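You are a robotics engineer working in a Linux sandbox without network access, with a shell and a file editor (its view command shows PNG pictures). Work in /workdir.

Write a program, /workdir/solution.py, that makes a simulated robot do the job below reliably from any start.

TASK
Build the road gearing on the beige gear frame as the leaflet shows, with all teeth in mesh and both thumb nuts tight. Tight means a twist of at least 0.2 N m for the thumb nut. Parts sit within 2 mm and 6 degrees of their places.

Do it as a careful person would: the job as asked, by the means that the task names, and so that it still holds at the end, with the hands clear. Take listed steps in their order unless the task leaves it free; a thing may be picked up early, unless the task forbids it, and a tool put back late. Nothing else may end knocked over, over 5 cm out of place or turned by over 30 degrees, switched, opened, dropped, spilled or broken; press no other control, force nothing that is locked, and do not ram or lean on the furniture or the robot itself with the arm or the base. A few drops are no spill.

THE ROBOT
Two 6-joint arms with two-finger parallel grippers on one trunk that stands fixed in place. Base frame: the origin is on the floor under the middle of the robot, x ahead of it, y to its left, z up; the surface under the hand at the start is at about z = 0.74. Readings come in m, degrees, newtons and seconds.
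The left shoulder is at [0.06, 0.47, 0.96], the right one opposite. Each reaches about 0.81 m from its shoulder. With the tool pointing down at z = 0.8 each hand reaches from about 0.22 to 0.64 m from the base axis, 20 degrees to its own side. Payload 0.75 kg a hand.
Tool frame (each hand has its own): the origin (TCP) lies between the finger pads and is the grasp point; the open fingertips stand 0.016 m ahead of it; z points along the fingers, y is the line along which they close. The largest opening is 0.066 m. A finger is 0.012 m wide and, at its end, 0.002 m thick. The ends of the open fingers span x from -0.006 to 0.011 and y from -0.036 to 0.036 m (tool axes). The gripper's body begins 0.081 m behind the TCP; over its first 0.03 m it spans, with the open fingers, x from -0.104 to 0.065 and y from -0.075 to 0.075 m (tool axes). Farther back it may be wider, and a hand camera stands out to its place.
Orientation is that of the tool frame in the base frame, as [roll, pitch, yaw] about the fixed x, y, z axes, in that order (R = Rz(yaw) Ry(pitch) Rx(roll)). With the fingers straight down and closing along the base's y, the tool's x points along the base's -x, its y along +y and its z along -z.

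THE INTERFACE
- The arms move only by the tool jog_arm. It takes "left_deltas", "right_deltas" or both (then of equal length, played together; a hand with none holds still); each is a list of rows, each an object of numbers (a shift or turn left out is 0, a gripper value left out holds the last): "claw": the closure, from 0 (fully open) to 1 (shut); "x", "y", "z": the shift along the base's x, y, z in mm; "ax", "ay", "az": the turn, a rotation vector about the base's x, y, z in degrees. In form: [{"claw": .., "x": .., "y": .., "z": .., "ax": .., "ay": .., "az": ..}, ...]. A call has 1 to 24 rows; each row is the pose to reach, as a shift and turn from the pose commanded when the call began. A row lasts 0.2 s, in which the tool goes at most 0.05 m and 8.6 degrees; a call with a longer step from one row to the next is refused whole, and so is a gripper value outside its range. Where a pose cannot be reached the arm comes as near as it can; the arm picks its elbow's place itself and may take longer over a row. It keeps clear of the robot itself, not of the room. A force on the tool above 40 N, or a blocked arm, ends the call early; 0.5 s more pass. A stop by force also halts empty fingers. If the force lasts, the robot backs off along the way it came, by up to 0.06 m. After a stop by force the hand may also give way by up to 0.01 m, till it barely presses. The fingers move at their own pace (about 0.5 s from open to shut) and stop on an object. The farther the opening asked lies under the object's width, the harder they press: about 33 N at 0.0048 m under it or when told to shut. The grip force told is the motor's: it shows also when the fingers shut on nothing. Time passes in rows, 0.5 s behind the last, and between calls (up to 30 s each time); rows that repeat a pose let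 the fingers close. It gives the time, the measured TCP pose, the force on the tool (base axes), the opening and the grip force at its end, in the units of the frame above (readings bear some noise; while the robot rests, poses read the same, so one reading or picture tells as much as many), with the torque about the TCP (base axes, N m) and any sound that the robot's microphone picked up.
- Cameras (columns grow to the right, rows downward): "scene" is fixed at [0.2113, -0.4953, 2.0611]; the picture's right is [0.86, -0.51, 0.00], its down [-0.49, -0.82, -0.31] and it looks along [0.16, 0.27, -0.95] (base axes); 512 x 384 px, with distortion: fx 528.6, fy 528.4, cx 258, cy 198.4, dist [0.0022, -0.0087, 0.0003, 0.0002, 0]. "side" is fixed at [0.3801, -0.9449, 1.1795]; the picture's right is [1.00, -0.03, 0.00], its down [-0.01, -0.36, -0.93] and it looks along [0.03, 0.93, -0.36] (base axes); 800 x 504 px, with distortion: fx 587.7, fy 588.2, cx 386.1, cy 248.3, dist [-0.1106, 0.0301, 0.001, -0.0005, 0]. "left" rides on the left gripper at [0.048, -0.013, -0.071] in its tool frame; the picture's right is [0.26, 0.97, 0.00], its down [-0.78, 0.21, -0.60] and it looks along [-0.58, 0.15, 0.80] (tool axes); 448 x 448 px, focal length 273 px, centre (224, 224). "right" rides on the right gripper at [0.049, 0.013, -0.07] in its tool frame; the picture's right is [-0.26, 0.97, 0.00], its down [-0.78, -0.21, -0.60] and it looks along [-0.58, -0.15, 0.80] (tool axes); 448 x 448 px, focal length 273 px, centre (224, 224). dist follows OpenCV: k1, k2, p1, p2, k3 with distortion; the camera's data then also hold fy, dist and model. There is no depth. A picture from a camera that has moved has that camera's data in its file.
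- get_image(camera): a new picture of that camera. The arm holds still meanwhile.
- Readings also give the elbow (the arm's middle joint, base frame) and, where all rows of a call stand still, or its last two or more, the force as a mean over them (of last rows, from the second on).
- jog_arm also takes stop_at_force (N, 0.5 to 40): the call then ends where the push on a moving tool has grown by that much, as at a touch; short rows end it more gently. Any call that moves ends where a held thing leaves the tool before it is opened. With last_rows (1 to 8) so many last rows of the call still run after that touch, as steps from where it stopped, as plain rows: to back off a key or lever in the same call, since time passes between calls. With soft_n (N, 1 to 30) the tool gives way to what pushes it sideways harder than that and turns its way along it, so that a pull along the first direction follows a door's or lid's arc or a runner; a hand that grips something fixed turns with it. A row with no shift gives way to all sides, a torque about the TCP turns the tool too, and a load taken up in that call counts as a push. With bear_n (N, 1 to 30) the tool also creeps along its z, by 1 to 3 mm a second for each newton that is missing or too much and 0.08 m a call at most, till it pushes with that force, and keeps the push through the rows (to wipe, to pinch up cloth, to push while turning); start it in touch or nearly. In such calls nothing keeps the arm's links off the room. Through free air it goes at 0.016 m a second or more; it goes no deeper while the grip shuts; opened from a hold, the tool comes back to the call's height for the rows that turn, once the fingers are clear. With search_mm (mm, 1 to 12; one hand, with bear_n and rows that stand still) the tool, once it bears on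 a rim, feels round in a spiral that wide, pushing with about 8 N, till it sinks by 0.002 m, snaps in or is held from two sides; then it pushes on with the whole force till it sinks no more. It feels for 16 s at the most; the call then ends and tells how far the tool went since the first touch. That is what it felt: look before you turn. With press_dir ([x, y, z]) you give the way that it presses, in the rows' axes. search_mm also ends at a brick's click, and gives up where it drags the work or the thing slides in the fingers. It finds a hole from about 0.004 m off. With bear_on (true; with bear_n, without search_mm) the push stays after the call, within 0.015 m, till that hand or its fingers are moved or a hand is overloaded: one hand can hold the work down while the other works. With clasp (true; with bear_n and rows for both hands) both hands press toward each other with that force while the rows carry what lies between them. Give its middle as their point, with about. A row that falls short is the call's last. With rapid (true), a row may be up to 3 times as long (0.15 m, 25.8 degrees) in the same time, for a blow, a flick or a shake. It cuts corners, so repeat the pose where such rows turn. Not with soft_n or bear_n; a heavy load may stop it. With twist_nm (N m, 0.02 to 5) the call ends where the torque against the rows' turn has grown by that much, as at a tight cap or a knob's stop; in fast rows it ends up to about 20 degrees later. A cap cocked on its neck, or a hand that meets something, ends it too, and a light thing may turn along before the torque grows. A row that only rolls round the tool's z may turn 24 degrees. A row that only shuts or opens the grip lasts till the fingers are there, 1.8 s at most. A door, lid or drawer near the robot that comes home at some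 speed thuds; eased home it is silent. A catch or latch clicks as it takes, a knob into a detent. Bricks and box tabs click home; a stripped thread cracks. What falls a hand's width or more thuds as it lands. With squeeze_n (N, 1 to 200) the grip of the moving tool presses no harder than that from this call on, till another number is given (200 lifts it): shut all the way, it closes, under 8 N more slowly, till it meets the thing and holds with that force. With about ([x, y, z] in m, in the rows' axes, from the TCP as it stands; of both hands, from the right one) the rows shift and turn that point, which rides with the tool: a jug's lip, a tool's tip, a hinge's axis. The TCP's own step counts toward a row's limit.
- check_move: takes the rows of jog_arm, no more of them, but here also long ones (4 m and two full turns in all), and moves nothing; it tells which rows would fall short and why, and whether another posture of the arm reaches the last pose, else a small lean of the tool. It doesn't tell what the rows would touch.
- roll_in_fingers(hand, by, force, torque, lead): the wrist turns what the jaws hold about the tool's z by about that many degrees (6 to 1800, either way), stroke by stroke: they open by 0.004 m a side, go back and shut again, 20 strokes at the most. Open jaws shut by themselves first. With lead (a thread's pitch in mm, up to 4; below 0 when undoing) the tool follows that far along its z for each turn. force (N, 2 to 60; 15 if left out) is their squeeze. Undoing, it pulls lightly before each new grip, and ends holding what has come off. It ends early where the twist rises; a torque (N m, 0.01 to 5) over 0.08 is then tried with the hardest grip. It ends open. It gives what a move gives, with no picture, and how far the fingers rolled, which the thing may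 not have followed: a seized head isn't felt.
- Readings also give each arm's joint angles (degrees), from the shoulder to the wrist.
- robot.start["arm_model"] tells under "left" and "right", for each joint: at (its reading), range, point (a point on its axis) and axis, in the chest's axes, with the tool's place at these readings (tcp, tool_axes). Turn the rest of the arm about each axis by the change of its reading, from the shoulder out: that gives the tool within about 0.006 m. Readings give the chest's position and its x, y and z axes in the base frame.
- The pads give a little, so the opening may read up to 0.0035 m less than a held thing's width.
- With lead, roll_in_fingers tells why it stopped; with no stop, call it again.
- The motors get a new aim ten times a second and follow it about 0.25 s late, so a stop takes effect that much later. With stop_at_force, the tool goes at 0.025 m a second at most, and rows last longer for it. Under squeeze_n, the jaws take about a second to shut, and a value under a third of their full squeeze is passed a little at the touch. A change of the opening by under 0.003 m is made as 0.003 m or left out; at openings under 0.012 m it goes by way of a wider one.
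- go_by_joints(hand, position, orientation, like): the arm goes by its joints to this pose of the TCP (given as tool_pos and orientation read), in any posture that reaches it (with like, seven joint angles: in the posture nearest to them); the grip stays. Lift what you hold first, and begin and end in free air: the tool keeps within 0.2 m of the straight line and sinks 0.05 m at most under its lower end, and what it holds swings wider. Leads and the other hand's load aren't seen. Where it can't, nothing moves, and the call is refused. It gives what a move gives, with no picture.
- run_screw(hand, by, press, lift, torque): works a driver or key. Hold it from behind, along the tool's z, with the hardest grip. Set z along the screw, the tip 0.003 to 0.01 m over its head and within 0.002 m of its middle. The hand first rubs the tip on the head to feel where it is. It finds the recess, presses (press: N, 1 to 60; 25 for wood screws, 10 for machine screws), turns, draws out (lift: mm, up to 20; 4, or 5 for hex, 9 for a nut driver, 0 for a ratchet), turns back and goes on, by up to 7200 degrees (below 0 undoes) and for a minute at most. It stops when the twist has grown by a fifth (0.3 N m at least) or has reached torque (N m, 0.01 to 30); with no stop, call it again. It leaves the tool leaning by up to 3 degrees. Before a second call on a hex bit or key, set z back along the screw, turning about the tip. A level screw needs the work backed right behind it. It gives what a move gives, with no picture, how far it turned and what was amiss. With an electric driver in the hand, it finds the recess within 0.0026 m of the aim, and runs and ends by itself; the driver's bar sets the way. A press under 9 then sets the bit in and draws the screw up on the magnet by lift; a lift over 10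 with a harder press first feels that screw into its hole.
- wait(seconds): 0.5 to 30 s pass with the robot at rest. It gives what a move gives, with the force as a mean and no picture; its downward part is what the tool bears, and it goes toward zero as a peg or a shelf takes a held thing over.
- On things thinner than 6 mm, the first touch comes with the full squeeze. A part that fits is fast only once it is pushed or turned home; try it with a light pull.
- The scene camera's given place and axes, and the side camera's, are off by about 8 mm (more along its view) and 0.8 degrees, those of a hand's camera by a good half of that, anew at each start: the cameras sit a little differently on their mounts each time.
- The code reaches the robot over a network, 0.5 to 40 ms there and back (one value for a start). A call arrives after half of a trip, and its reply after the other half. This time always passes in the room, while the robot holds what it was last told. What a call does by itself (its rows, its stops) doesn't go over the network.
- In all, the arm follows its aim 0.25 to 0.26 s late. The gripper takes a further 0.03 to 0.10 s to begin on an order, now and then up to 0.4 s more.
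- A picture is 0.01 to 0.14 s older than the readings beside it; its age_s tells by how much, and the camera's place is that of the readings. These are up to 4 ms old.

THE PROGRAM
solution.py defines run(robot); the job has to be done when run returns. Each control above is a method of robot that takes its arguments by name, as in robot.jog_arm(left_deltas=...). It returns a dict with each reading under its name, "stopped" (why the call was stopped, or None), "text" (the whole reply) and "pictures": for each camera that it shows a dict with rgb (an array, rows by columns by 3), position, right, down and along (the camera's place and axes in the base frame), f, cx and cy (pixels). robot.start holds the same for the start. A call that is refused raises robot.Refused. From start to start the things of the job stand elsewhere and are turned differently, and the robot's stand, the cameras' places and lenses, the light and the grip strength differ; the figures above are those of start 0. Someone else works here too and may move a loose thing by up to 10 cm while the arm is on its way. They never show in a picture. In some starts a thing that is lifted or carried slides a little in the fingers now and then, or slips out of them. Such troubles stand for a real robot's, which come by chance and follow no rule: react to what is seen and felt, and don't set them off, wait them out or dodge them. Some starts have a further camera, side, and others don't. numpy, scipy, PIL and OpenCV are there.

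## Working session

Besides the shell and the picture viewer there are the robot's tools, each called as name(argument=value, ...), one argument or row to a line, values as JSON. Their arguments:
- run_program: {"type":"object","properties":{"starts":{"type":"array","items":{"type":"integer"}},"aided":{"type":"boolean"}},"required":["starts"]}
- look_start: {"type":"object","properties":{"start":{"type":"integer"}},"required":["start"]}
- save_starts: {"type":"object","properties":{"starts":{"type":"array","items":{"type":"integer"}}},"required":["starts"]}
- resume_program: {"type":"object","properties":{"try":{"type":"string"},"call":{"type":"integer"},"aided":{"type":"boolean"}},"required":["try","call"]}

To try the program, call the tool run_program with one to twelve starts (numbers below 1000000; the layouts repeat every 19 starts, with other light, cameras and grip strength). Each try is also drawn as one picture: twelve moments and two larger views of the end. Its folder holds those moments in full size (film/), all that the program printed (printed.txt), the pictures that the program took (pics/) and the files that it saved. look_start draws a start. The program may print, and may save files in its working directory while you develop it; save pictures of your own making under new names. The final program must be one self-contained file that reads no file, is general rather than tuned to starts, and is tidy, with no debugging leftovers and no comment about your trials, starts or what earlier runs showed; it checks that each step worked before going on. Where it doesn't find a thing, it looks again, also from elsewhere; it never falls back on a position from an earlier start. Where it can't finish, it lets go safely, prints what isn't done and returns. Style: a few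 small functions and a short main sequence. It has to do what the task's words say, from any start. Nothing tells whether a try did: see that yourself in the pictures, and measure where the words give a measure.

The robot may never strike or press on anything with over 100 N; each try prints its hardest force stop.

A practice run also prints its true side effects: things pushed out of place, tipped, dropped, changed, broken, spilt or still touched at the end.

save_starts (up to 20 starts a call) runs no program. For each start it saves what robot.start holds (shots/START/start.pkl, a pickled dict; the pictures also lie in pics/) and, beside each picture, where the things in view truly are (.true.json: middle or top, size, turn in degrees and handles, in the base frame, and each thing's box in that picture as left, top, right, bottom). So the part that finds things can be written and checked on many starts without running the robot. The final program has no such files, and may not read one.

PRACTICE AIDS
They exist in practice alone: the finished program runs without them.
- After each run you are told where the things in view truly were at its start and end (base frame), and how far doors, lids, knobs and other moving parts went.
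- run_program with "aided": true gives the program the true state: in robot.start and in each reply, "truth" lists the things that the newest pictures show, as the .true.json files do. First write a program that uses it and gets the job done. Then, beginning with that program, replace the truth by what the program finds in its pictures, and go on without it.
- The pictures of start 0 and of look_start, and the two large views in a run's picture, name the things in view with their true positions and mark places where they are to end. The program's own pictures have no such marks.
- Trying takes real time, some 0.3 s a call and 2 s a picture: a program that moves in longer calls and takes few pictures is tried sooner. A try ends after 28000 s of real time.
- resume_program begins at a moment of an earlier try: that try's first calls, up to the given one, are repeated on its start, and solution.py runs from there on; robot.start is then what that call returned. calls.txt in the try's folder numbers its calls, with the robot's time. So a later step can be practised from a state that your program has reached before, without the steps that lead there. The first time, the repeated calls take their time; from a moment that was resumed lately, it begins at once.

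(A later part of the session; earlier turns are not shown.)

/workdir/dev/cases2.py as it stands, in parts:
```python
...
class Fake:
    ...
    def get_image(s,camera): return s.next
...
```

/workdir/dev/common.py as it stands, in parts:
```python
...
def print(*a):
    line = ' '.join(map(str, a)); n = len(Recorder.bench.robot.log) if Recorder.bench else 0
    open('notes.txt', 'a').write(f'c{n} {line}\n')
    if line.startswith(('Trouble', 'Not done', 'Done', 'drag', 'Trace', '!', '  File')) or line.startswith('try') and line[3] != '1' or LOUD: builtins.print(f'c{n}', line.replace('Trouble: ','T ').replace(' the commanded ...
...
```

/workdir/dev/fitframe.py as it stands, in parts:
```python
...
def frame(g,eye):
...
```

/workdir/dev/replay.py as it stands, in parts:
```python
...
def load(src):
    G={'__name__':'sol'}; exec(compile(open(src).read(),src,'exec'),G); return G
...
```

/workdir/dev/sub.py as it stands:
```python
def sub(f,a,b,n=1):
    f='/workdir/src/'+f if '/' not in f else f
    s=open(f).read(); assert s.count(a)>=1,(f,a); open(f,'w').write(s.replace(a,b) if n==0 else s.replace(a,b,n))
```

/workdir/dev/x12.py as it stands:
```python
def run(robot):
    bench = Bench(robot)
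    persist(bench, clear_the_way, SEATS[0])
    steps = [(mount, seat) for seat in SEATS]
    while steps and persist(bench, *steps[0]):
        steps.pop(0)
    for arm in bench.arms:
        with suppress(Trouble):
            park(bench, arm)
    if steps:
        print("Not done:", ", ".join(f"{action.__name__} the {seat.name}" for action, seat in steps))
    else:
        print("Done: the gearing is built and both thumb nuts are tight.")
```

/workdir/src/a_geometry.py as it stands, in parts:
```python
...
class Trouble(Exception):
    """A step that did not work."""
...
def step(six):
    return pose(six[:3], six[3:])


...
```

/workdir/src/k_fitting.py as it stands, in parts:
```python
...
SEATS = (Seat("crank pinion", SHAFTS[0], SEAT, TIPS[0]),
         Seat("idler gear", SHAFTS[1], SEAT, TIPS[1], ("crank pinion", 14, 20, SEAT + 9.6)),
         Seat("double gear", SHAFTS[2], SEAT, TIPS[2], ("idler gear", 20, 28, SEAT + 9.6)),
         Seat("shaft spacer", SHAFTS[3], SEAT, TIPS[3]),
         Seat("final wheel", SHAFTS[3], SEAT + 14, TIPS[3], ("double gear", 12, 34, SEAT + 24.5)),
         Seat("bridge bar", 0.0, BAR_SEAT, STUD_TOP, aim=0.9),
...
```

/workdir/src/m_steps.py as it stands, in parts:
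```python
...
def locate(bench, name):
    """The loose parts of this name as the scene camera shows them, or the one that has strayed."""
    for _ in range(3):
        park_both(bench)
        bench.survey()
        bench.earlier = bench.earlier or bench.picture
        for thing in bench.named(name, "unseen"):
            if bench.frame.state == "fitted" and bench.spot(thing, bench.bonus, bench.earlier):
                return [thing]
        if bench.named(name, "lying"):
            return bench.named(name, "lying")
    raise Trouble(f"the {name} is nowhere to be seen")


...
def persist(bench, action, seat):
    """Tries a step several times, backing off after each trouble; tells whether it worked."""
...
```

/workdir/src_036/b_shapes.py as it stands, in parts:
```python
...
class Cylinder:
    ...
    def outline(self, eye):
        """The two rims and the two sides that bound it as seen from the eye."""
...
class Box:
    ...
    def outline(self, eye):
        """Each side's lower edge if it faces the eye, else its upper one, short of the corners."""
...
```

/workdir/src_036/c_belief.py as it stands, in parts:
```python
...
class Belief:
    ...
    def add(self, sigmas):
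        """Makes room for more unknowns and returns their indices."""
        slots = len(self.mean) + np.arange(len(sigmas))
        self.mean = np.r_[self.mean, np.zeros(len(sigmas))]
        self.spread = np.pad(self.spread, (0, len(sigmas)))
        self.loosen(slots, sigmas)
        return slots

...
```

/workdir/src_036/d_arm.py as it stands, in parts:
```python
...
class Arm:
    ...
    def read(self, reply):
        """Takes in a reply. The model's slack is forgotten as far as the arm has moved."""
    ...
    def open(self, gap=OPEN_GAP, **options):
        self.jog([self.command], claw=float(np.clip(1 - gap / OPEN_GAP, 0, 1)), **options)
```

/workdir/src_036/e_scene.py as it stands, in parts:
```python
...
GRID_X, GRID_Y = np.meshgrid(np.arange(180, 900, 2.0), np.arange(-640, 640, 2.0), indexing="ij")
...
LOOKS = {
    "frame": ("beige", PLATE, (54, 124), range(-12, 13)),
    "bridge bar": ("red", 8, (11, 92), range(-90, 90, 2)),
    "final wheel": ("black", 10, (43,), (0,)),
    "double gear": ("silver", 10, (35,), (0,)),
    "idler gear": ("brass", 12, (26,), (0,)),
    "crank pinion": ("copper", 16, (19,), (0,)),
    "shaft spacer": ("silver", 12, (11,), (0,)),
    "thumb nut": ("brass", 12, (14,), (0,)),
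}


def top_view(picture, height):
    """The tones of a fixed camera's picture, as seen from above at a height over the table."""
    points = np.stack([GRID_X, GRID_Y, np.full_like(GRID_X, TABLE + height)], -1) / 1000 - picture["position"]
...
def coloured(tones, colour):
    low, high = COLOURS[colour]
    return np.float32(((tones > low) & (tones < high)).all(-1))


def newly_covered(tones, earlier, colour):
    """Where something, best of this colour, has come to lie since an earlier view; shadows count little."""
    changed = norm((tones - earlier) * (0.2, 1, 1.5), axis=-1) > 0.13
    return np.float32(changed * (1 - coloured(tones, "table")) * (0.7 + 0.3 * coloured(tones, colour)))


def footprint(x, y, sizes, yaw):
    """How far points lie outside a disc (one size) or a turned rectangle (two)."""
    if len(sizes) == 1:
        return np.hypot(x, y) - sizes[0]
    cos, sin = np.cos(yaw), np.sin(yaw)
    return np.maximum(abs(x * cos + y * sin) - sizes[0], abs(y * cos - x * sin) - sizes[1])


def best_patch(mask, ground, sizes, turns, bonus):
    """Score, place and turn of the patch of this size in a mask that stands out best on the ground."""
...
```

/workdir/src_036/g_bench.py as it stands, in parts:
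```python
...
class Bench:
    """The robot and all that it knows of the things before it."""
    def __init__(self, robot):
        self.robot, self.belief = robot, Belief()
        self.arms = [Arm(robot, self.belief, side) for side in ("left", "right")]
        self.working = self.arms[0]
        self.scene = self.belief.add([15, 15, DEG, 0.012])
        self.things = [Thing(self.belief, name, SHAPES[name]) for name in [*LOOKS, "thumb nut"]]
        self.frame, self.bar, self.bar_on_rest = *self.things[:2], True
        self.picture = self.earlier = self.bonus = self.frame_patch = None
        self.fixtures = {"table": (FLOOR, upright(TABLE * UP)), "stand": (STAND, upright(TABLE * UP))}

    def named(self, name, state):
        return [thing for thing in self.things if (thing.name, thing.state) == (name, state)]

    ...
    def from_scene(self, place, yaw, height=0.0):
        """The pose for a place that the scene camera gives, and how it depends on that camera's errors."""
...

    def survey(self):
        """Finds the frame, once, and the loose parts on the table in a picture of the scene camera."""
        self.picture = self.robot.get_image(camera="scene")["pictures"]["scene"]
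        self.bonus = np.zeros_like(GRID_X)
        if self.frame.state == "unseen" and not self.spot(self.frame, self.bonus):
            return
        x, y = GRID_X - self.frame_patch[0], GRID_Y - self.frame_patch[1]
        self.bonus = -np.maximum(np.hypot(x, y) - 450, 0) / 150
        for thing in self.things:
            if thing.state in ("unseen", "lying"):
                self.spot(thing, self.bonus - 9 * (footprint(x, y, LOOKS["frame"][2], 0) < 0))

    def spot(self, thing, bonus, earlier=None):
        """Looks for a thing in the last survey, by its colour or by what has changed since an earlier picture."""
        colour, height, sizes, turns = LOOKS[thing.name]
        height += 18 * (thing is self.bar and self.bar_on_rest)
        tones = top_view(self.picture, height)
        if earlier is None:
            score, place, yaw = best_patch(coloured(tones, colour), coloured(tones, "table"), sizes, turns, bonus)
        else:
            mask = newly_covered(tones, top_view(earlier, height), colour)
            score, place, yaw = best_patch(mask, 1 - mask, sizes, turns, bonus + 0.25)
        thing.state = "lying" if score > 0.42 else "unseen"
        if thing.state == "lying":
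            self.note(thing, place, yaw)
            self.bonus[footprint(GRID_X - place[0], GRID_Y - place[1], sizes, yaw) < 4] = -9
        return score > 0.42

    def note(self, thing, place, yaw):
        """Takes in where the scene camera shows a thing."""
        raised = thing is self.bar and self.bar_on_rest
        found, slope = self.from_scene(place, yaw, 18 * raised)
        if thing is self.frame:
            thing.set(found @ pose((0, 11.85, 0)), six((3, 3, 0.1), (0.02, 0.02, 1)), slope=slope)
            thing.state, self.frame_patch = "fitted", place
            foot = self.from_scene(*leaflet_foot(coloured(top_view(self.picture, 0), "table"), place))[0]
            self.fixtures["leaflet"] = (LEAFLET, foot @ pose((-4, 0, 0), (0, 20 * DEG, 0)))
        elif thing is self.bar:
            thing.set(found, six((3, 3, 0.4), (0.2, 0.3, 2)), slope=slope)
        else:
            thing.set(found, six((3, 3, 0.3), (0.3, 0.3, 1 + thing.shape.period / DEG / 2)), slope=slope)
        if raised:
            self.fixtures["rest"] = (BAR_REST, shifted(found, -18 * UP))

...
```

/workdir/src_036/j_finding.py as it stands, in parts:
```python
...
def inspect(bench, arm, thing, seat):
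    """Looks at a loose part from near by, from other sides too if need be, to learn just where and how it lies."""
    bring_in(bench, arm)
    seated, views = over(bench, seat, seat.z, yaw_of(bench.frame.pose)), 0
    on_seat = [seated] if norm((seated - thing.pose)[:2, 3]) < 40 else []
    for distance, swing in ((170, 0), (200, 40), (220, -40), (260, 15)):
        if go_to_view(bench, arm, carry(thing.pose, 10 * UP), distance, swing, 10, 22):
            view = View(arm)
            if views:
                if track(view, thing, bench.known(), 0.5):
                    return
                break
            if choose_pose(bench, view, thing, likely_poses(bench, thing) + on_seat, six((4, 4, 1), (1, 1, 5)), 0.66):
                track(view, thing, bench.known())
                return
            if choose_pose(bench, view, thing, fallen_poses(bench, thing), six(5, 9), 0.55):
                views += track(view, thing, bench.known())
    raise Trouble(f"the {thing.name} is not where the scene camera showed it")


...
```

View /workdir/v/a.png

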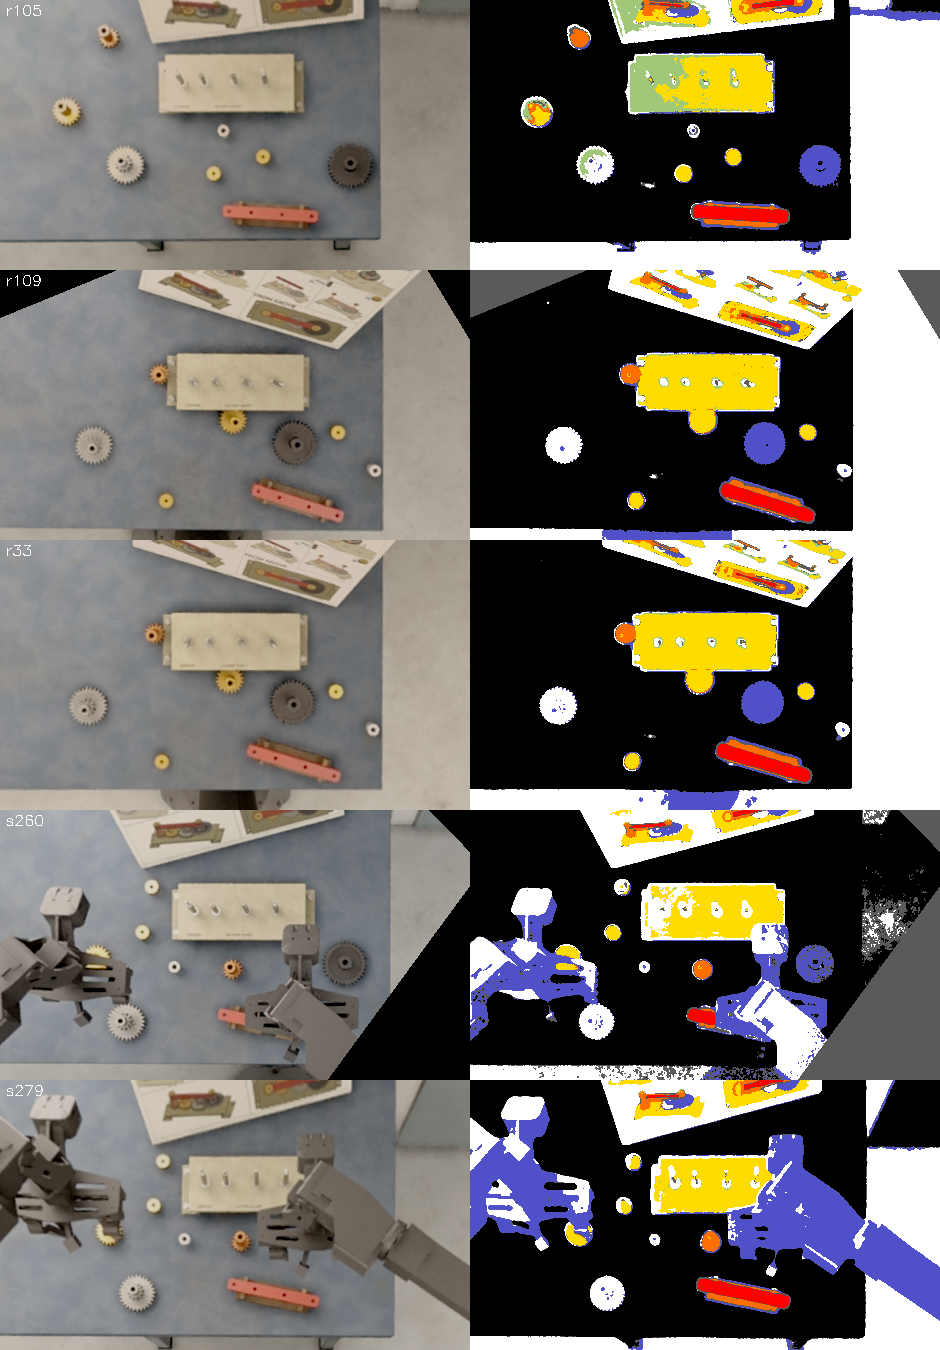

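```bash
cd /workdir && cat > dev/sc7.py <<'E'
import pickle,sys
from multiprocessing import Pool
src=open('/workdir/src/a_geometry.py').read()+open('/workdir/src/b_shapes.py').read()+open('/workdir/src/e_scene.py').read()
exec(src); cv2.setNumThreads(1)
def tv(c,h,fix):
    m=top_view(c,h)
    if fix:
        w=m[(abs(GRID_X - 430) < 150) & (abs(GRID_Y - 100) < 300)]; w=w[w[:,1]<np.nanpercentile(w[:,1],15)+0.09]; m=m-np.median(w,0)
    return m
def one(d):
    tag,s,c,tr=d; out=[]
    for name in LOOKS:
        col,h,sizes,turns=LOOKS[name]; m=tv(c,h+18*(name=='bridge bar'),tag[0]=='s'); T=coloured(m,'table')
        for x in ([x for x in tr if x['name']==name] if name!='frame' else [None]):
            bonus=-9.*(np.hypot(GRID_X-1000*x['centre'][0],GRID_Y-1000*x['centre'][1])>45) if x else 0*GRID_X
            if name=='bridge bar': turns=[x['yaw']+90+k for k in (-2,0,2)]
            a=best_patch(coloured(m,col),T,sizes,turns,bonus); b=best_patch(1-T,T,sizes,turns,bonus)
            ins=footprint(GRID_X-b[1][0],GRID_Y-b[1][1],sizes,b[2])<-1
            out.append((tag,name,a[0],b[0],norm(a[1]-b[1]),np.nanmedian(m[ins],0)))
    return out
if __name__=='__main__':
    D=pickle.load(open('/workdir/dev/scenes.pkl','rb')); R=sum(Pool(2).map(one,D),[]); pickle.dump(R,open('/workdir/dev/sc7.pkl','wb'))
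    np.set_printoptions(precision=2,suppress=True)
    for name in LOOKS:
        r=[x for x in R if x[1]==name and (x[3]>(0.5 if name in('frame','bridge bar') else 0.65))]
        print(name,len(r),'colour',np.percentile([x[2] for x in r],[0,5,50]),'outline(parked)',np.percentile([x[3] for x in R if x[1]==name and x[0][0]=='r'],[0,10,50]),'dist',np.percentile([x[4] for x in r],[50,100]),'low',*[f'{x[0]}:{x[2]:.2f}{x[5]}' for x in r if x[2]<0.5])
        print('    tones',*np.percentile([x[5] for x in r],[0,50,100],axis=0))
E
time python dev/sc7.py 2>&1 | cut -c1-600
```

```text
frame 78 colour [0.32 0.51 0.67] outline(parked) [0.38 0.4  0.54] dist [ 25.   824.77] low s231:0.32[0.07 0.18 0.01] s232:0.47[-0.26  0.18  0.01] s267:0.36[0.08 0.18 0.02]
    tones [-0.29 -0.04 -0.  ] [0.35 0.42 0.07] [0.51 0.44 0.07]
Traceback (most recent call last):
  File "/workdir/dev/sc7.py", line 26, in <module>
    print(name,len(r),'colour',np.percentile([x[2] for x in r],[0,5,50]),'outline(parked)',np.percentile([x[3] for x in R if x[1]==name and x[0][0]=='r'],[0,10,50]),'dist',np.percentile([x[4] for x in r],[50,100]),'low',*[f'{x[0]}:{x[2]:.2f}{x[5]}' for x in r if x[2]<0.5])
                               ~~~~~~~~~~~~~^^^^^^^^^^^^^^^^^^^^^^^^^^^^
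IndexError: index -1 is out of bounds for axis 0 with size 0
real	1m50.012s
user	3m30.443s
sys	0m6.163s
```

```bash
cd /workdir && python - <<'E' | cut -c1-500
import pickle,numpy as np
R=pickle.load(open('dev/sc7.pkl','rb')); np.set_printoptions(precision=2,suppress=True)
for name in dict.fromkeys(x[1] for x in R):
    r=[x for x in R if x[1]==name and (x[3]>(0.3 if name in('frame','bridge bar') else 0.65)) and x[4]<40]
    print(name,len(r),'colour',np.percentile([x[2] for x in r],[0,5,50]),'outline(parked)',np.percentile([x[3] for x in R if x[1]==name and x[0][0]=='r'],[0,10,50]),'dist',np.percentile([x[4] for x in r],[50,100]),'low',*[f'{x[0]}:{x[2]:.2f}/{x[3]:.2f}' for x in r if x[2]<0.5])
    print('    tones',*np.percentile([x[5] for x in r],[0,50,100],axis=0))
E
```

```text
frame 94 colour [0.25 0.44 0.66] outline(parked) [0.38 0.4  0.54] dist [17.85 37.94] low s201:0.45/0.34 s202:0.46/0.44 s221:0.25/0.31 s223:0.39/0.37 s230:0.28/0.34 s248:0.48/0.41 s258:0.34/0.43 s261:0.49/0.48 s275:0.46/0.46 s278:0.42/0.35 s294:0.45/0.49
    tones [0.19 0.39 0.05] [0.38 0.42 0.07] [0.51 0.44 0.07]
bridge bar 29 colour [0.62 0.62 0.64] outline(parked) [0.26 0.27 0.29] dist [ 9.06 11.66] low
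    tones [-0.22  0.73 -0.28] [-0.06  0.83 -0.24] [ 0.09  0.96 -0.17]
final wheel 100 colour [0.64 0.75 0.9 ] outline(parked) [0.73 0.88 0.92] dist [0.45 3.  ] low
    tones [-0.74  0.16 -0.01] [-0.54  0.18 -0.  ] [-0.29  0.22  0.  ]
double gear 118 colour [0.57 0.65 0.9 ] outline(parked) [0.87 0.89 0.96] dist [1.   2.24] low
    tones [-0.01  0.19 -0.01] [0.33 0.23 0.01] [0.54 0.29 0.02]
idler gear 36 colour [0.58 0.75 0.9 ] outline(parked) [0.37 0.43 0.6 ] dist [0.84 2.83] low
    tones [0.01 0.43 0.08] [0.22 0.95 0.2 ] [0.38 1.06 0.22]
crank pinion 82 colour [0.53 0.72 0.81] outline(parked) [0.43 0.5  0.73] dist [0.92 2.24] low
    tones [-0.36  0.63 -0.01] [-0.13  0.82  0.01] [0.16 0.9  0.04]
shaft spacer 133 colour [0.48 0.72 0.86] outline(parked) [0.66 0.88 0.97] dist [ 0. 34.] low s236:0.48/0.99 r105:0.48/0.91
    tones [-0.31  0.13 -0.02] [0.51 0.21 0.01] [0.67 0.32 0.02]
thumb nut 174 colour [0.08 0.85 0.9 ] outline(parked) [0.47 0.58 0.69] dist [ 0.71 38.83] low s298:0.08/0.69
    tones [-0.23  0.16 -0.  ] [0.17 0.9  0.17] [0.7  0.98 0.24]
```

```bash
cd /workdir && python - <<'E'
exec(open('dev/sub.py').read())
s=open('src/g_bench.py').read()
a=s.index('    def survey(self):'); b=s.index('    def note(self, thing')
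s=s[:a]+'''    def survey(self, wanted):
        """Finds the frame, once, and the loose parts in a picture of the scene camera; gives those of the wanted name."""
        self.picture = self.robot.get_image(camera="scene")["pictures"]["scene"]
        self.earlier, self.taken = self.earlier or self.picture, np.zeros(GRID_X.shape, bool)
        if self.frame.state == "unseen" and not self.spot(self.frame, "colour"):
            return []
        for thing in self.things:
            if thing.state in ("unseen", "lying"):
                self.spot(thing, "colour")
        strayed = [thing for thing in self.named(wanted, "unseen") if self.spot(thing, "change")]
        for thing in self.things:
            if thing.state == "unseen":
                self.spot(thing, "outline")
        return strayed or self.named(wanted, "lying")

    def spot(self, thing, clue):
        """Looks for a thing by its colour, by its outline on the table or by what has changed during this step."""
        colour, height, sizes, turns = LOOKS[thing.name]
        height += 18 * (thing is self.bar and self.bar_on_rest)
        tones = top_view(self.picture, height)
        ground = np.maximum(coloured(tones, "table"), self.taken | self.framed)
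        if clue == "colour":
            score, place, yaw = best_patch(coloured(tones, colour) * (1 - ground), ground, sizes, turns, self.bonus)
        elif clue == "outline":
            score, place, yaw = best_patch(1 - ground, ground, np.add(sizes, 2), turns, self.bonus - 0.2)
        else:
            mask = newly_covered(tones, top_view(self.earlier, height), colour) * ~self.taken
            score, place, yaw = best_patch(mask, 1 - mask, sizes, turns, self.bonus + 0.25)
        thing.state = "lying" if score > 0.42 else "unseen"
        if thing.state == "lying":
            self.place(thing, place, yaw)
        return score > 0.42

'''+s[b:]
s=s.replace('''    def note(self, thing, place, yaw):
        """Takes in where the scene camera shows a thing."""
        raised = thing is self.bar and self.bar_on_rest
        found, slope = self.from_scene(place, yaw, 18 * raised)
''','''    def place(self, thing, place, yaw):
        """Takes in where the scene camera shows a thing."""
        raised = thing is self.bar and self.bar_on_rest
        found, slope = self.from_scene(place, yaw, 18 * raised)
        away = footprint(GRID_X - place[0], GRID_Y - place[1], LOOKS[thing.name][2], yaw)
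''')
s=s.replace('''            thing.state, self.frame_patch = "fitted", place
''','''            thing.state, self.framed = "fitted", away < 4
            self.bonus = -np.maximum(np.hypot(GRID_X - place[0], GRID_Y - place[1]) - 450, 0) / 150
''')
s=s.replace('''        if raised:
            self.fixtures["rest"]''','''        if thing is not self.frame:
            self.taken |= away < 4
        if raised:
            self.fixtures["rest"]''')
s=s.replace('''        self.picture = self.earlier = self.bonus = self.frame_patch = None
''','''        self.picture = self.earlier = None
        self.bonus, self.framed, self.taken = 0.0, False, False
''')
open('src/g_bench.py','w').write(s)
sub('m_steps.py','''        bench.survey()
        bench.earlier = bench.earlier or bench.picture
        for thing in bench.named(name, "unseen"):
            if bench.frame.state == "fitted" and bench.spot(thing, bench.bonus, bench.earlier):
                return [thing]
        if bench.named(name, "lying"):
            return bench.named(name, "lying")
''','''        found = bench.survey(name)
        if found:
            return found
''')
E
cat > dev/sc8.py <<'E'
import pickle,sys,glob,types
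from multiprocessing import Pool
exec(''.join(open(f).read() for f in sorted(glob.glob('/workdir/src/[a-g]_*.py')))); cv2.setNumThreads(1)
START=pickle.load(open('/workdir/shots/0/start.pkl','rb')); _bp=best_patch; LAST=[]
def best_patch(*a): r=_bp(*a); LAST[:]=r; return r
def one(d):
    tag,s,c,tr=d; robot=types.SimpleNamespace(start=START,get_image=lambda camera:{'pictures':{'scene':c}})
    b=Bench(robot); out={}; sp=b.spot; log=[]
    def spot(t,clue): r=sp(t,clue); log.append((t,clue,*LAST)); return r
    b.spot=spot; b.survey('crank pinion'); first=list(log); full=b.taken.copy()
    for t,clue,sc,p,yaw in first:
        e=[norm(p-np.array(x['centre'][:2])*1000) for x in tr if x['name']==t.name]
        if t is b.frame or clue!='colour': out[t.name,clue]=(sc,min(e or [0]),np.nan,np.nan,np.nan,np.nan); continue
        own=footprint(GRID_X-p[0],GRID_Y-p[1],LOOKS[t.name][2],yaw)<4
        r=[]
        if t is not b.bar:
            b.taken=full&~own; spot(t,'outline'); r+=[LAST[0],norm(LAST[1]-p)]
            for cl in ('colour','outline'): b.taken=full.copy(); spot(t,cl); r.append(LAST[0])
        out[t.name+'2'*(t is b.things[-1]),clue]=(sc,min(e),*(r or [np.nan]*4))
    return tag,out
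if __name__=='__main__':
    D=[d for d in pickle.load(open('/workdir/dev/scenes.pkl','rb')) if d[0][0]=='r']; R=Pool(2).map(one,D); np.set_printoptions(precision=2,suppress=True)
    for key in dict.fromkeys(k for t,o in R for k in o):
        a=np.array([o[key] for t,o in R if key in o])
        print(key,len(a),'score',np.percentile(a[:,0],[0,10,50]),'err %.0f'%a[:,1].max(),'| outline',np.percentile(a[:,2],[0,10,50]),'off %.0f'%a[:,3].max(),'| false colour %.2f outline %.2f'%(a[:,4].max(),a[:,5].max()))
E
time python dev/sc8.py 2>&1 | tail -20
```

```text
('frame', 'colour') 40 score [0.53 0.57 0.65] err 0 | outline [nan nan nan] off nan | false colour nan outline nan
('bridge bar', 'colour') 40 score [0.59 0.6  0.62] err 34 | outline [nan nan nan] off nan | false colour nan outline nan
('final wheel', 'colour') 40 score [0.83 0.87 0.91] err 32 | outline [0.57 0.62 0.65] off 3 | false colour 0.38 outline 0.17
('double gear', 'colour') 40 score [0.64 0.87 0.93] err 38 | outline [0.74 0.75 0.78] off 2 | false colour 0.41 outline 0.24
('idler gear', 'colour') 40 score [0.41 0.71 0.84] err 294 | outline [0.32 0.57 0.68] off 221 | false colour 0.46 outline 0.34
('crank pinion', 'colour') 40 score [0.7  0.71 0.8 ] err 34 | outline [0.28 0.52 0.74] off 2 | false colour 0.19 outline 0.38
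('shaft spacer', 'colour') 40 score [0.48 0.79 0.87] err 34 | outline [0.49 0.63 0.76] off 462 | false colour 0.70 outline 0.51
('thumb nut', 'colour') 40 score [0.78 0.86 0.9 ] err 32 | outline [0.59 0.71 0.76] off 2 | false colour 0.46 outline 0.43
('thumb nut2', 'colour') 40 score [0.75 0.77 0.85] err 37 | outline [0.48 0.59 0.7 ] off 4 | false colour 0.46 outline 0.43
('idler gear', 'outline') 1 score [0.44 0.44 0.44] err 33 | outline [nan nan nan] off nan | false colour nan outline nan
real	1m46.162s
user	3m5.711s
sys	0m6.381s
```

```bash
cd /workdir && cat > dev/sc9.py <<'E'
exec(open('/workdir/dev/sc8.py').read().split('def one')[0])
def one(d):
    tag,s,c,tr=d; robot=types.SimpleNamespace(start=START,get_image=lambda camera:{'pictures':{'scene':c}})
    b=Bench(robot); b.survey('crank pinion'); full=b.taken.copy(); out=[]
    m=top_view(c,12); rgb=np.uint8(np.clip(np.nan_to_num(128+110*np.stack([m[...,0]-m[...,1]/2-m[...,2]/3,m[...,0]+m[...,2]*2/3,m[...,0]+m[...,1]/2-m[...,2]/3],-1)),0,255))
    rgb=np.pad(rgb,((40,40),(40,40),(0,0)))
    for t in b.things[2:-1]:
        for cl in ('colour','outline'):
            b.taken=full.copy(); b.spot(t,cl)
            if LAST[0]>0.38:
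                i,j=int((LAST[1][0]-180)/2)+40,int((LAST[1][1]+640)/2)+40; im=cv2.resize(rgb[i-25:i+25,j-25:j+25][::-1,::-1],(130,130))
                cv2.putText(im,f'{tag} {t.name.split()[1][:3]}{cl[0]} {LAST[0]:.2f}',(2,12),0,0.42,(0,0,255)); out.append((LAST[0],im))
    return out
if __name__=='__main__':
    D=[d for d in pickle.load(open('/workdir/dev/scenes.pkl','rb')) if d[0][0]=='r']; R=sorted(sum(Pool(2).map(one,D),[]),key=lambda r:-r[0]); print(len(R))
    T=[r[1] for r in R[:32]]; T+=[T[0]*0]*(-len(T)%8); cv2.imwrite('/workdir/v/a.png',np.vstack([np.hstack(T[k:k+8]) for k in range(0,len(T),8)]))
E
python dev/sc9.py 2>&1 | tail
```

```text
90
```

View /workdir/v/a.png

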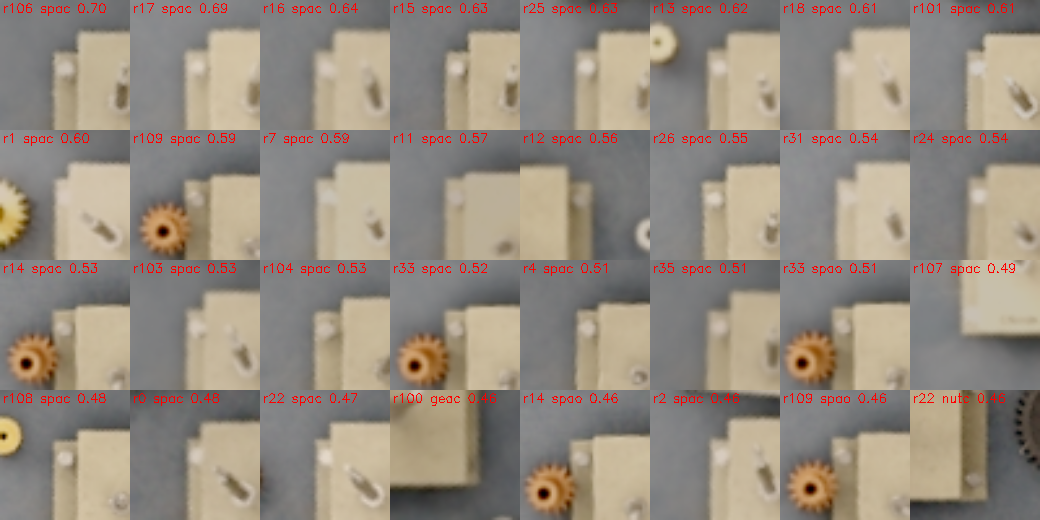

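```bash
cd /workdir && python - <<'E'
exec(open('dev/sub.py').read())
sub('g_bench.py','''        away = footprint(GRID_X - place[0], GRID_Y - place[1], LOOKS[thing.name][2], yaw)
''','''        x, y = GRID_X - place[0], GRID_Y - place[1]
''')
sub('g_bench.py','''"fitted", away < 4
            self.bonus = -np.maximum(np.hypot(GRID_X - place[0], GRID_Y - place[1]) - 450, 0) / 150''','''"fitted", footprint(x, y, (54, 143), yaw) < 7
            self.bonus = -np.maximum(np.hypot(x, y) - 450, 0) / 150''')
sub('g_bench.py','self.taken |= away < 4','self.taken |= footprint(x, y, LOOKS[thing.name][2], yaw) < 4')
sub('g_bench.py','np.add(sizes, 2), turns, self.bonus - 0.2','np.add(sizes, 3), turns, self.bonus - 0.1')
E
python dev/sc8.py 2>&1 | tail -20;  python dev/sc9.py | tail -1
```

```text
('frame', 'colour') 40 score [0.53 0.57 0.65] err 0 | outline [nan nan nan] off nan | false colour nan outline nan
('bridge bar', 'colour') 40 score [0.59 0.6  0.62] err 34 | outline [nan nan nan] off nan | false colour nan outline nan
('final wheel', 'colour') 40 score [0.83 0.87 0.91] err 32 | outline [0.65 0.69 0.72] off 4 | false colour 0.38 outline 0.14
('double gear', 'colour') 40 score [0.64 0.87 0.93] err 38 | outline [0.81 0.83 0.86] off 2 | false colour 0.41 outline 0.15
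('idler gear', 'colour') 40 score [0.41 0.71 0.85] err 294 | outline [0.33 0.74 0.87] off 4 | false colour 0.26 outline 0.20
('crank pinion', 'colour') 40 score [0.63 0.7  0.8 ] err 34 | outline [0.62 0.67 0.87] off 3 | false colour 0.19 outline 0.33
('shaft spacer', 'colour') 40 score [0.48 0.79 0.87] err 34 | outline [0.59 0.68 0.83] off 2 | false colour 0.70 outline 0.53
('thumb nut', 'colour') 40 score [0.78 0.86 0.9 ] err 32 | outline [0.81 0.86 0.9 ] off 1 | false colour 0.38 outline 0.42
('thumb nut2', 'colour') 40 score [0.75 0.77 0.85] err 37 | outline [0.64 0.86 0.89] off 4 | false colour 0.38 outline 0.42
('idler gear', 'outline') 1 score [0.67 0.67 0.67] err 34 | outline [nan nan nan] off nan | false colour nan outline nan
34
```

```bash
cd /workdir && cp v/a.png v/b.png && python - <<'E'
import pickle,cv2,numpy as np
D={d[0]:d for d in pickle.load(open('/workdir/dev/scenes.pkl','rb'))}
# the palest nuts and idlers in all start pictures
R=pickle.load(open('dev/sc7.pkl','rb')); T=[]
for name in ('thumb nut','idler gear'):
    L=[]
    for tag,s,c,tr in D.values():
        if tag[0]!='s': continue
        for x in tr:
            if x['name']==name:
                l,t,r,b=x['box']; p=np.float32(c['rgb'][t:b+1,l:r+1]).reshape(-1,3)
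                if len(p)>20: L.append((-np.percentile(p[:,2],70),tag,c['rgb'][max((t+b)//2-16,0):(t+b)//2+16,max((l+r)//2-16,0):(l+r)//2+16]))
    for v,tag,im in sorted(L,key=lambda a:a[0])[:8]:
        im=cv2.resize(im[...,::-1],(130,130),interpolation=cv2.INTER_CUBIC); cv2.putText(im,tag,(2,12),0,0.42,(0,0,255)); T.append(im)
cv2.imwrite('v/a.png',np.vstack([cv2.imread('v/b.png')[:260],np.hstack(T[:8]),np.hstack(T[8:])]))
E
```

```text
Traceback (most recent call last):
  File "<stdin>", line 11, in <module>
KeyError: 'box'
```

View /workdir/v/a.png

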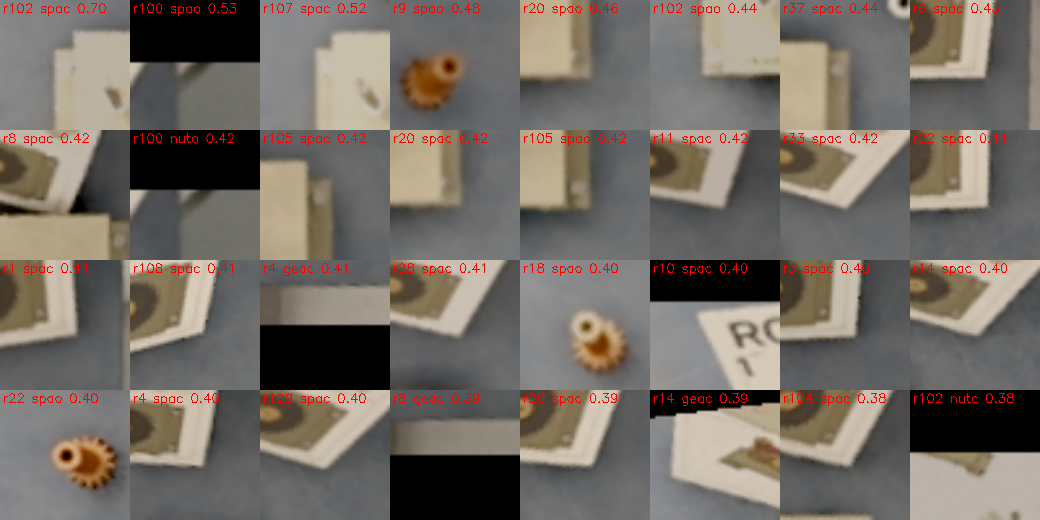

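```bash
cd /workdir && python - <<'E'
import pickle,cv2,numpy as np
D={d[0]:d for d in pickle.load(open('/workdir/dev/scenes.pkl','rb'))}
T=[]
for name in ('thumb nut','idler gear','crank pinion','shaft spacer'):
    L=[]
    for tag,s,c,tr in D.values():
        if tag[0]!='s': continue
        for x in tr:
            if x['name']==name and 'box' in x:
                l,t,r,b=x['box']; u,v=(l+r)//2,(t+b)//2; k=(r-l)//3; p=np.float32(c['rgb'][v-k:v+k+1,u-k:u+k+1]).reshape(-1,3)
                if len(p)>8: L.append((-np.percentile(p[:,2],60),tag,c['rgb'][max(v-16,0):v+16,max(u-16,0):u+16]))
    for v,tag,im in sorted(L,key=lambda a:a[0])[:8]:
        im=cv2.resize(im[...,::-1],(130,130),interpolation=cv2.INTER_CUBIC); cv2.putText(im,tag,(2,12),0,0.42,(0,0,255)); T.append(im)
L=[]
for tag,s,c,tr in D.values():
    L.append((-(c['rgb'].min(2)>235).mean(),tag,c['rgb']))
F=[]
for v,tag,im in sorted(L,key=lambda a:a[0])[:8]:
    im=cv2.resize(im[...,::-1],(260,195),interpolation=cv2.INTER_AREA); cv2.putText(im,tag,(2,12),0,0.42,(0,0,255)); F.append(im)
cv2.imwrite('v/a.png',np.vstack([np.hstack(T[k:k+8]) for k in range(0,32,8)]+[np.hstack(F[:4]),np.hstack(F[4:])]))
E
```

```text
(no output)
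```

View /workdir/v/a.png

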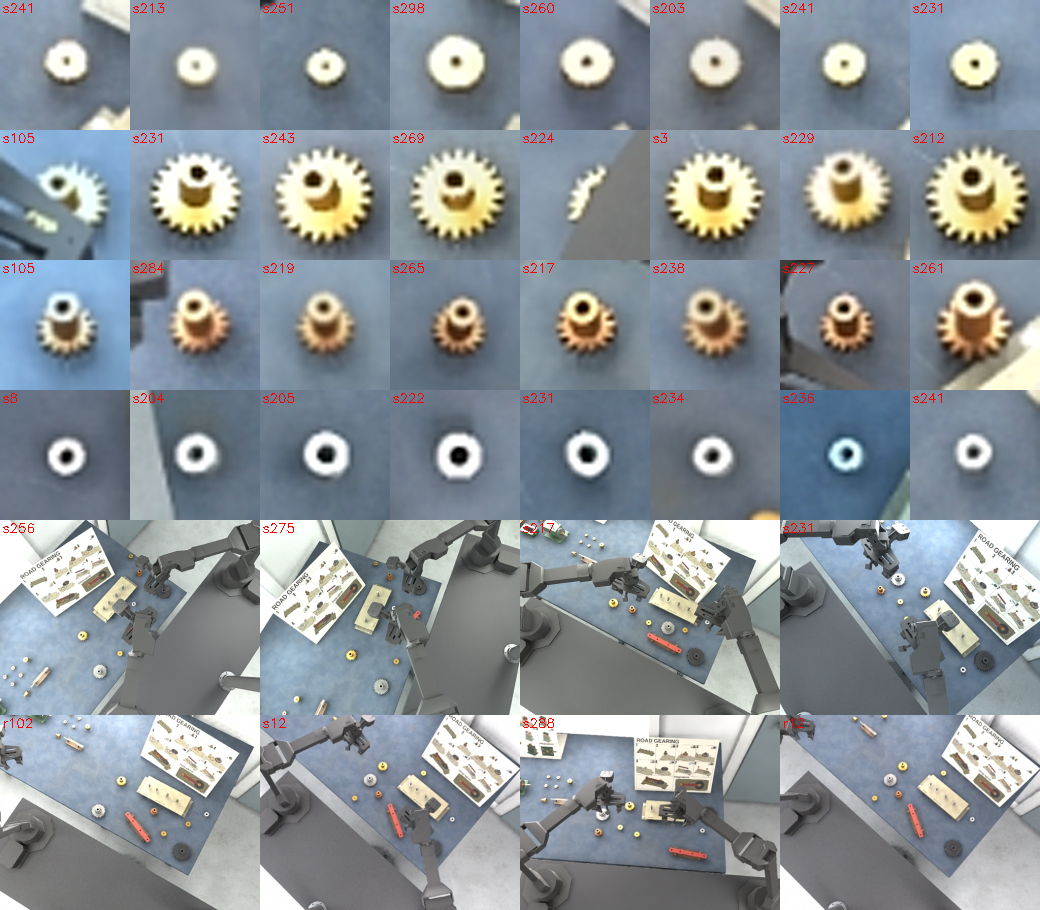

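```bash
cd /workdir && python - <<'E'
exec(open('dev/sub.py').read())
sub('e_scene.py','''    "idler gear": ("brass", 12, (26,), (0,)),
    "crank pinion": ("copper", 16, (19,), (0,)),
    "shaft spacer": ("silver", 12, (11,), (0,)),
    "thumb nut": ("brass", 12, (14,), (0,)),
}
''','''    "idler gear": ("brass", 12, (26,), (0,)),
    "crank pinion": ("copper", 16, (19,), (0,)),
    "thumb nut": ("brass", 12, (14,), (0,)),
    "shaft spacer": ("silver", 12, (11,), (0,)),
}
# The order to look for things in: each before those that it could be taken for.
SEARCH_ORDER = ("frame", "bridge bar", "final wheel", "double gear", "crank pinion",
                "thumb nut", "thumb nut", "idler gear", "shaft spacer")
''')
sub('e_scene.py','''def newly_covered(''','''def alike(tones, colour):
    """Where a thing of this colour may lie: glare turns the light colours silver."""
    return np.maximum(coloured(tones, colour), 0.65 * coloured(tones, "silver") * (colour not in ("black", "red")))


def newly_covered(''')
sub('g_bench.py','for name in [*LOOKS, "thumb nut"]]','for name in SEARCH_ORDER]')
sub('g_bench.py','''        if clue == "colour":
            score, place, yaw = best_patch(coloured(tones, colour) * (1 - ground), ground, sizes, turns, self.bonus)
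        elif clue == "outline":
            score, place, yaw = best_patch(1 - ground, ground, np.add(sizes, 3), turns, self.bonus - 0.1)
''','''        bonus = self.bonus - 0.3 * self.doubted.get(thing.name, 0)
        if clue == "colour":
            score, place, yaw = best_patch(alike(tones, colour) * (1 - ground), ground, sizes, turns, bonus)
        elif clue == "outline":
            score, place, yaw = best_patch(1 - ground, ground, np.add(sizes, 3), turns, bonus - 0.15)
''')
sub('g_bench.py','best_patch(mask, 1 - mask, sizes, turns, self.bonus + 0.25)','best_patch(mask, 1 - mask, sizes, turns, bonus + 0.25)')
sub('g_bench.py','''        self.bonus, self.framed, self.taken = 0.0, False, False
''','''        self.bonus, self.framed, self.patches, self.doubted = 0.0, False, {}, {}
''')
sub('g_bench.py','''        self.earlier, self.taken = self.earlier or self.picture, np.zeros(GRID_X.shape, bool)
''','''        self.earlier, self.patches = self.earlier or self.picture, {}
''')
sub('g_bench.py','''        tones = top_view(self.picture, height)
        ground = np.maximum(coloured(tones, "table"), self.taken | self.framed)
''','''        tones, taken = top_view(self.picture, height), np.any(list(self.patches.values()), axis=0)
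        ground = np.maximum(coloured(tones, "table"), taken | self.framed)
''')
sub('g_bench.py','* ~self.taken','* ~taken')
sub('g_bench.py','self.taken |= footprint(x, y, LOOKS[thing.name][2], yaw) < 4','self.patches[thing] = footprint(x, y, LOOKS[thing.name][2], yaw) < 4')
sub('j_finding.py','''    raise Trouble(f"the {thing.name} is not where the scene camera showed it")''','''    bench.doubted[thing.name] = bench.patches[thing]
    raise Trouble(f"the {thing.name} is not where the scene camera showed it")''')
sub('dev/sc8.py','full=b.taken.copy()','full=dict(b.patches)')
sub('dev/sc8.py',"b.taken=full&~own","b.patches={k:v for k,v in full.items() if k is not t}")
sub('dev/sc8.py',"b.taken=full.copy()","b.patches=dict(full)")
sub('dev/sc8.py',"t is b.things[-1]","t is b.things[6]")
sub('dev/sc9.py','full=b.taken.copy()','full=dict(b.patches)'); sub('dev/sc9.py',"b.taken=full.copy()","b.patches=dict(full)"); sub('dev/sc9.py',"b.things[2:-1]","b.things[2:]")
E
python dev/sc8.py 2>&1 | tail -20; sed -n '/^class Bench/,/def obstacles/p' src/g_bench.py
```

```text
('frame', 'colour') 40 score [0.46 0.53 0.63] err 0 | outline [nan nan nan] off nan | false colour nan outline nan
('bridge bar', 'colour') 40 score [0.59 0.6  0.62] err 34 | outline [nan nan nan] off nan | false colour nan outline nan
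('final wheel', 'colour') 40 score [0.83 0.87 0.91] err 32 | outline [0.6  0.64 0.67] off 4 | false colour 0.38 outline 0.09
('double gear', 'colour') 40 score [0.64 0.87 0.93] err 38 | outline [0.76 0.78 0.81] off 2 | false colour 0.41 outline 0.10
('crank pinion', 'colour') 40 score [0.59 0.66 0.78] err 35 | outline [0.57 0.62 0.82] off 4 | false colour 0.19 outline 0.27
('thumb nut', 'colour') 40 score [0.74 0.8  0.88] err 33 | outline [0.74 0.81 0.85] off 2 | false colour 0.42 outline 0.37
('thumb nut2', 'colour') 40 score [0.63 0.71 0.8 ] err 36 | outline [0.59 0.81 0.84] off 2 | false colour 0.42 outline 0.37
('idler gear', 'colour') 40 score [0.26 0.67 0.8 ] err 37 | outline [0.59 0.69 0.82] off 16 | false colour 0.24 outline 0.15
('shaft spacer', 'colour') 40 score [0.48 0.79 0.87] err 34 | outline [0.54 0.63 0.78] off 2 | false colour 0.68 outline 0.48
('idler gear', 'outline') 1 score [0.62 0.62 0.62] err 34 | outline [nan nan nan] off nan | false colour nan outline nan
class Bench:
    """The robot and all that it knows of the things before it."""

    def __init__(self, robot):
        self.robot, self.belief = robot, Belief()
        self.arms = [Arm(robot, self.belief, side) for side in ("left", "right")]
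        self.working = self.arms[0]
        self.scene = self.belief.add([15, 15, DEG, 0.012])
        self.things = [Thing(self.belief, name, SHAPES[name]) for name in SEARCH_ORDER]
        self.frame, self.bar, self.bar_on_rest = *self.things[:2], True
        self.picture = self.earlier = None
        self.bonus, self.framed, self.patches, self.doubted = 0.0, False, {}, {}
        self.fixtures = {"table": (FLOOR, upright(TABLE * UP)), "stand": (STAND, upright(TABLE * UP))}

    def named(self, name, state):
        return [thing for thing in self.things if (thing.name, thing.state) == (name, state)]

    def known(self):
        return [thing for thing in self.things if thing.state != "unseen"]

    def from_scene(self, place, yaw, height=0.0):
        """The pose for a place that the scene camera gives, and how it depends on that camera's errors."""
        x, y = place - (450, 0)
        mixture = np.array([[1, 0, -y, x], [0, 1, x, y], [0, 0, 1, 0]])
        error = mixture @ self.belief.mean[self.scene]
        found = upright(np.r_[place - error[:2], TABLE + height], yaw - error[2])
        slope = np.zeros((6, len(self.belief.mean)))
        slope[:2, self.scene], slope[5, self.scene] = -found[:2, :2].T @ mixture[:2], -mixture[2]
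        return found, slope

    def survey(self, wanted):
        """Finds the frame, once, and the loose parts in a picture of the scene camera; gives those of the wanted name."""
        self.picture = self.robot.get_image(camera="scene")["pictures"]["scene"]
        self.earlier, self.patches = self.earlier or self.picture, {}
        if self.frame.state == "unseen" and not self.spot(self.frame, "colour"):
            return []
        for thing in self.things:
            if thing.state in ("unseen", "lying"):
                self.spot(thing, "colour")
        strayed = [thing for thing in self.named(wanted, "unseen") if self.spot(thing, "change")]
        for thing in self.things:
            if thing.state == "unseen":
                self.spot(thing, "outline")
        return strayed or self.named(wanted, "lying")

    def spot(self, thing, clue):
        """Looks for a thing by its colour, by its outline on the table or by what has changed during this step."""
        colour, height, sizes, turns = LOOKS[thing.name]
        height += 18 * (thing is self.bar and self.bar_on_rest)
        tones, taken = top_view(self.picture, height), np.any(list(self.patches.values()), axis=0)
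        ground = np.maximum(coloured(tones, "table"), taken | self.framed)
        bonus = self.bonus - 0.3 * self.doubted.get(thing.name, 0)
        if clue == "colour":
            score, place, yaw = best_patch(alike(tones, colour) * (1 - ground), ground, sizes, turns, bonus)
        elif clue == "outline":
            score, place, yaw = best_patch(1 - ground, ground, np.add(sizes, 3), turns, bonus - 0.15)
        else:
            mask = newly_covered(tones, top_view(self.earlier, height), colour) * ~taken
            score, place, yaw = best_patch(mask, 1 - mask, sizes, turns, bonus + 0.25)
        thing.state = "lying" if score > 0.42 else "unseen"
        if thing.state == "lying":
            self.place(thing, place, yaw)
        return score > 0.42

    def place(self, thing, place, yaw):
        """Takes in where the scene camera shows a thing."""
        raised = thing is self.bar and self.bar_on_rest
        found, slope = self.from_scene(place, yaw, 18 * raised)
        x, y = GRID_X - place[0], GRID_Y - place[1]
        if thing is self.frame:
            thing.set(found @ pose((0, 11.85, 0)), six((3, 3, 0.1), (0.02, 0.02, 1)), slope=slope)
            thing.state, self.framed = "fitted", footprint(x, y, (54, 143), yaw) < 7
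            self.bonus = -np.maximum(np.hypot(x, y) - 450, 0) / 150
            foot = self.from_scene(*leaflet_foot(coloured(top_view(self.picture, 0), "table"), place))[0]
            self.fixtures["leaflet"] = (LEAFLET, foot @ pose((-4, 0, 0), (0, 20 * DEG, 0)))
        elif thing is self.bar:
            thing.set(found, six((3, 3, 0.4), (0.2, 0.3, 2)), slope=slope)
        else:
            thing.set(found, six((3, 3, 0.3), (0.3, 0.3, 1 + thing.shape.period / DEG / 2)), slope=slope)
        if thing is not self.frame:
            self.patches[thing] = footprint(x, y, LOOKS[thing.name][2], yaw) < 4
        if raised:
            self.fixtures["rest"] = (BAR_REST, shifted(found, -18 * UP))

    def obstacles(self, but=()):
```

```bash
cd /workdir && python - <<'E'
exec(open('dev/sub.py').read())
sub('g_bench.py','self.bonus, self.framed, self.patches, self.doubted = 0.0,','self.bonus, self.framed, self.patches, self.doubted = 0.2,')
sub('g_bench.py','''                self.spot(thing, "outline")
        return''','''                self.spot(thing, "outline")
        self.doubted = {}
        return''')
sub('g_bench.py','''        self.picture = self.earlier = None
''','''        # The scene camera's last picture, and its first one of the present step.
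        self.picture = self.earlier = None
        # Over the grid: how likely a place is, what the frame and the parts cover, where a part was sought in vain.
''')
open('dev/x12.py','w').write('''def run(robot):
    bench = Bench(robot)
    persist(bench, clear_the_way, SEATS[0])
    missing = list(dropwhile(partial(persist, bench, mount), SEATS))
    print("Not done" if missing else "Done", len(missing))
''')
E
dev/build.sh dev/common.py dev/x12.py
```

```text
(no output)
```

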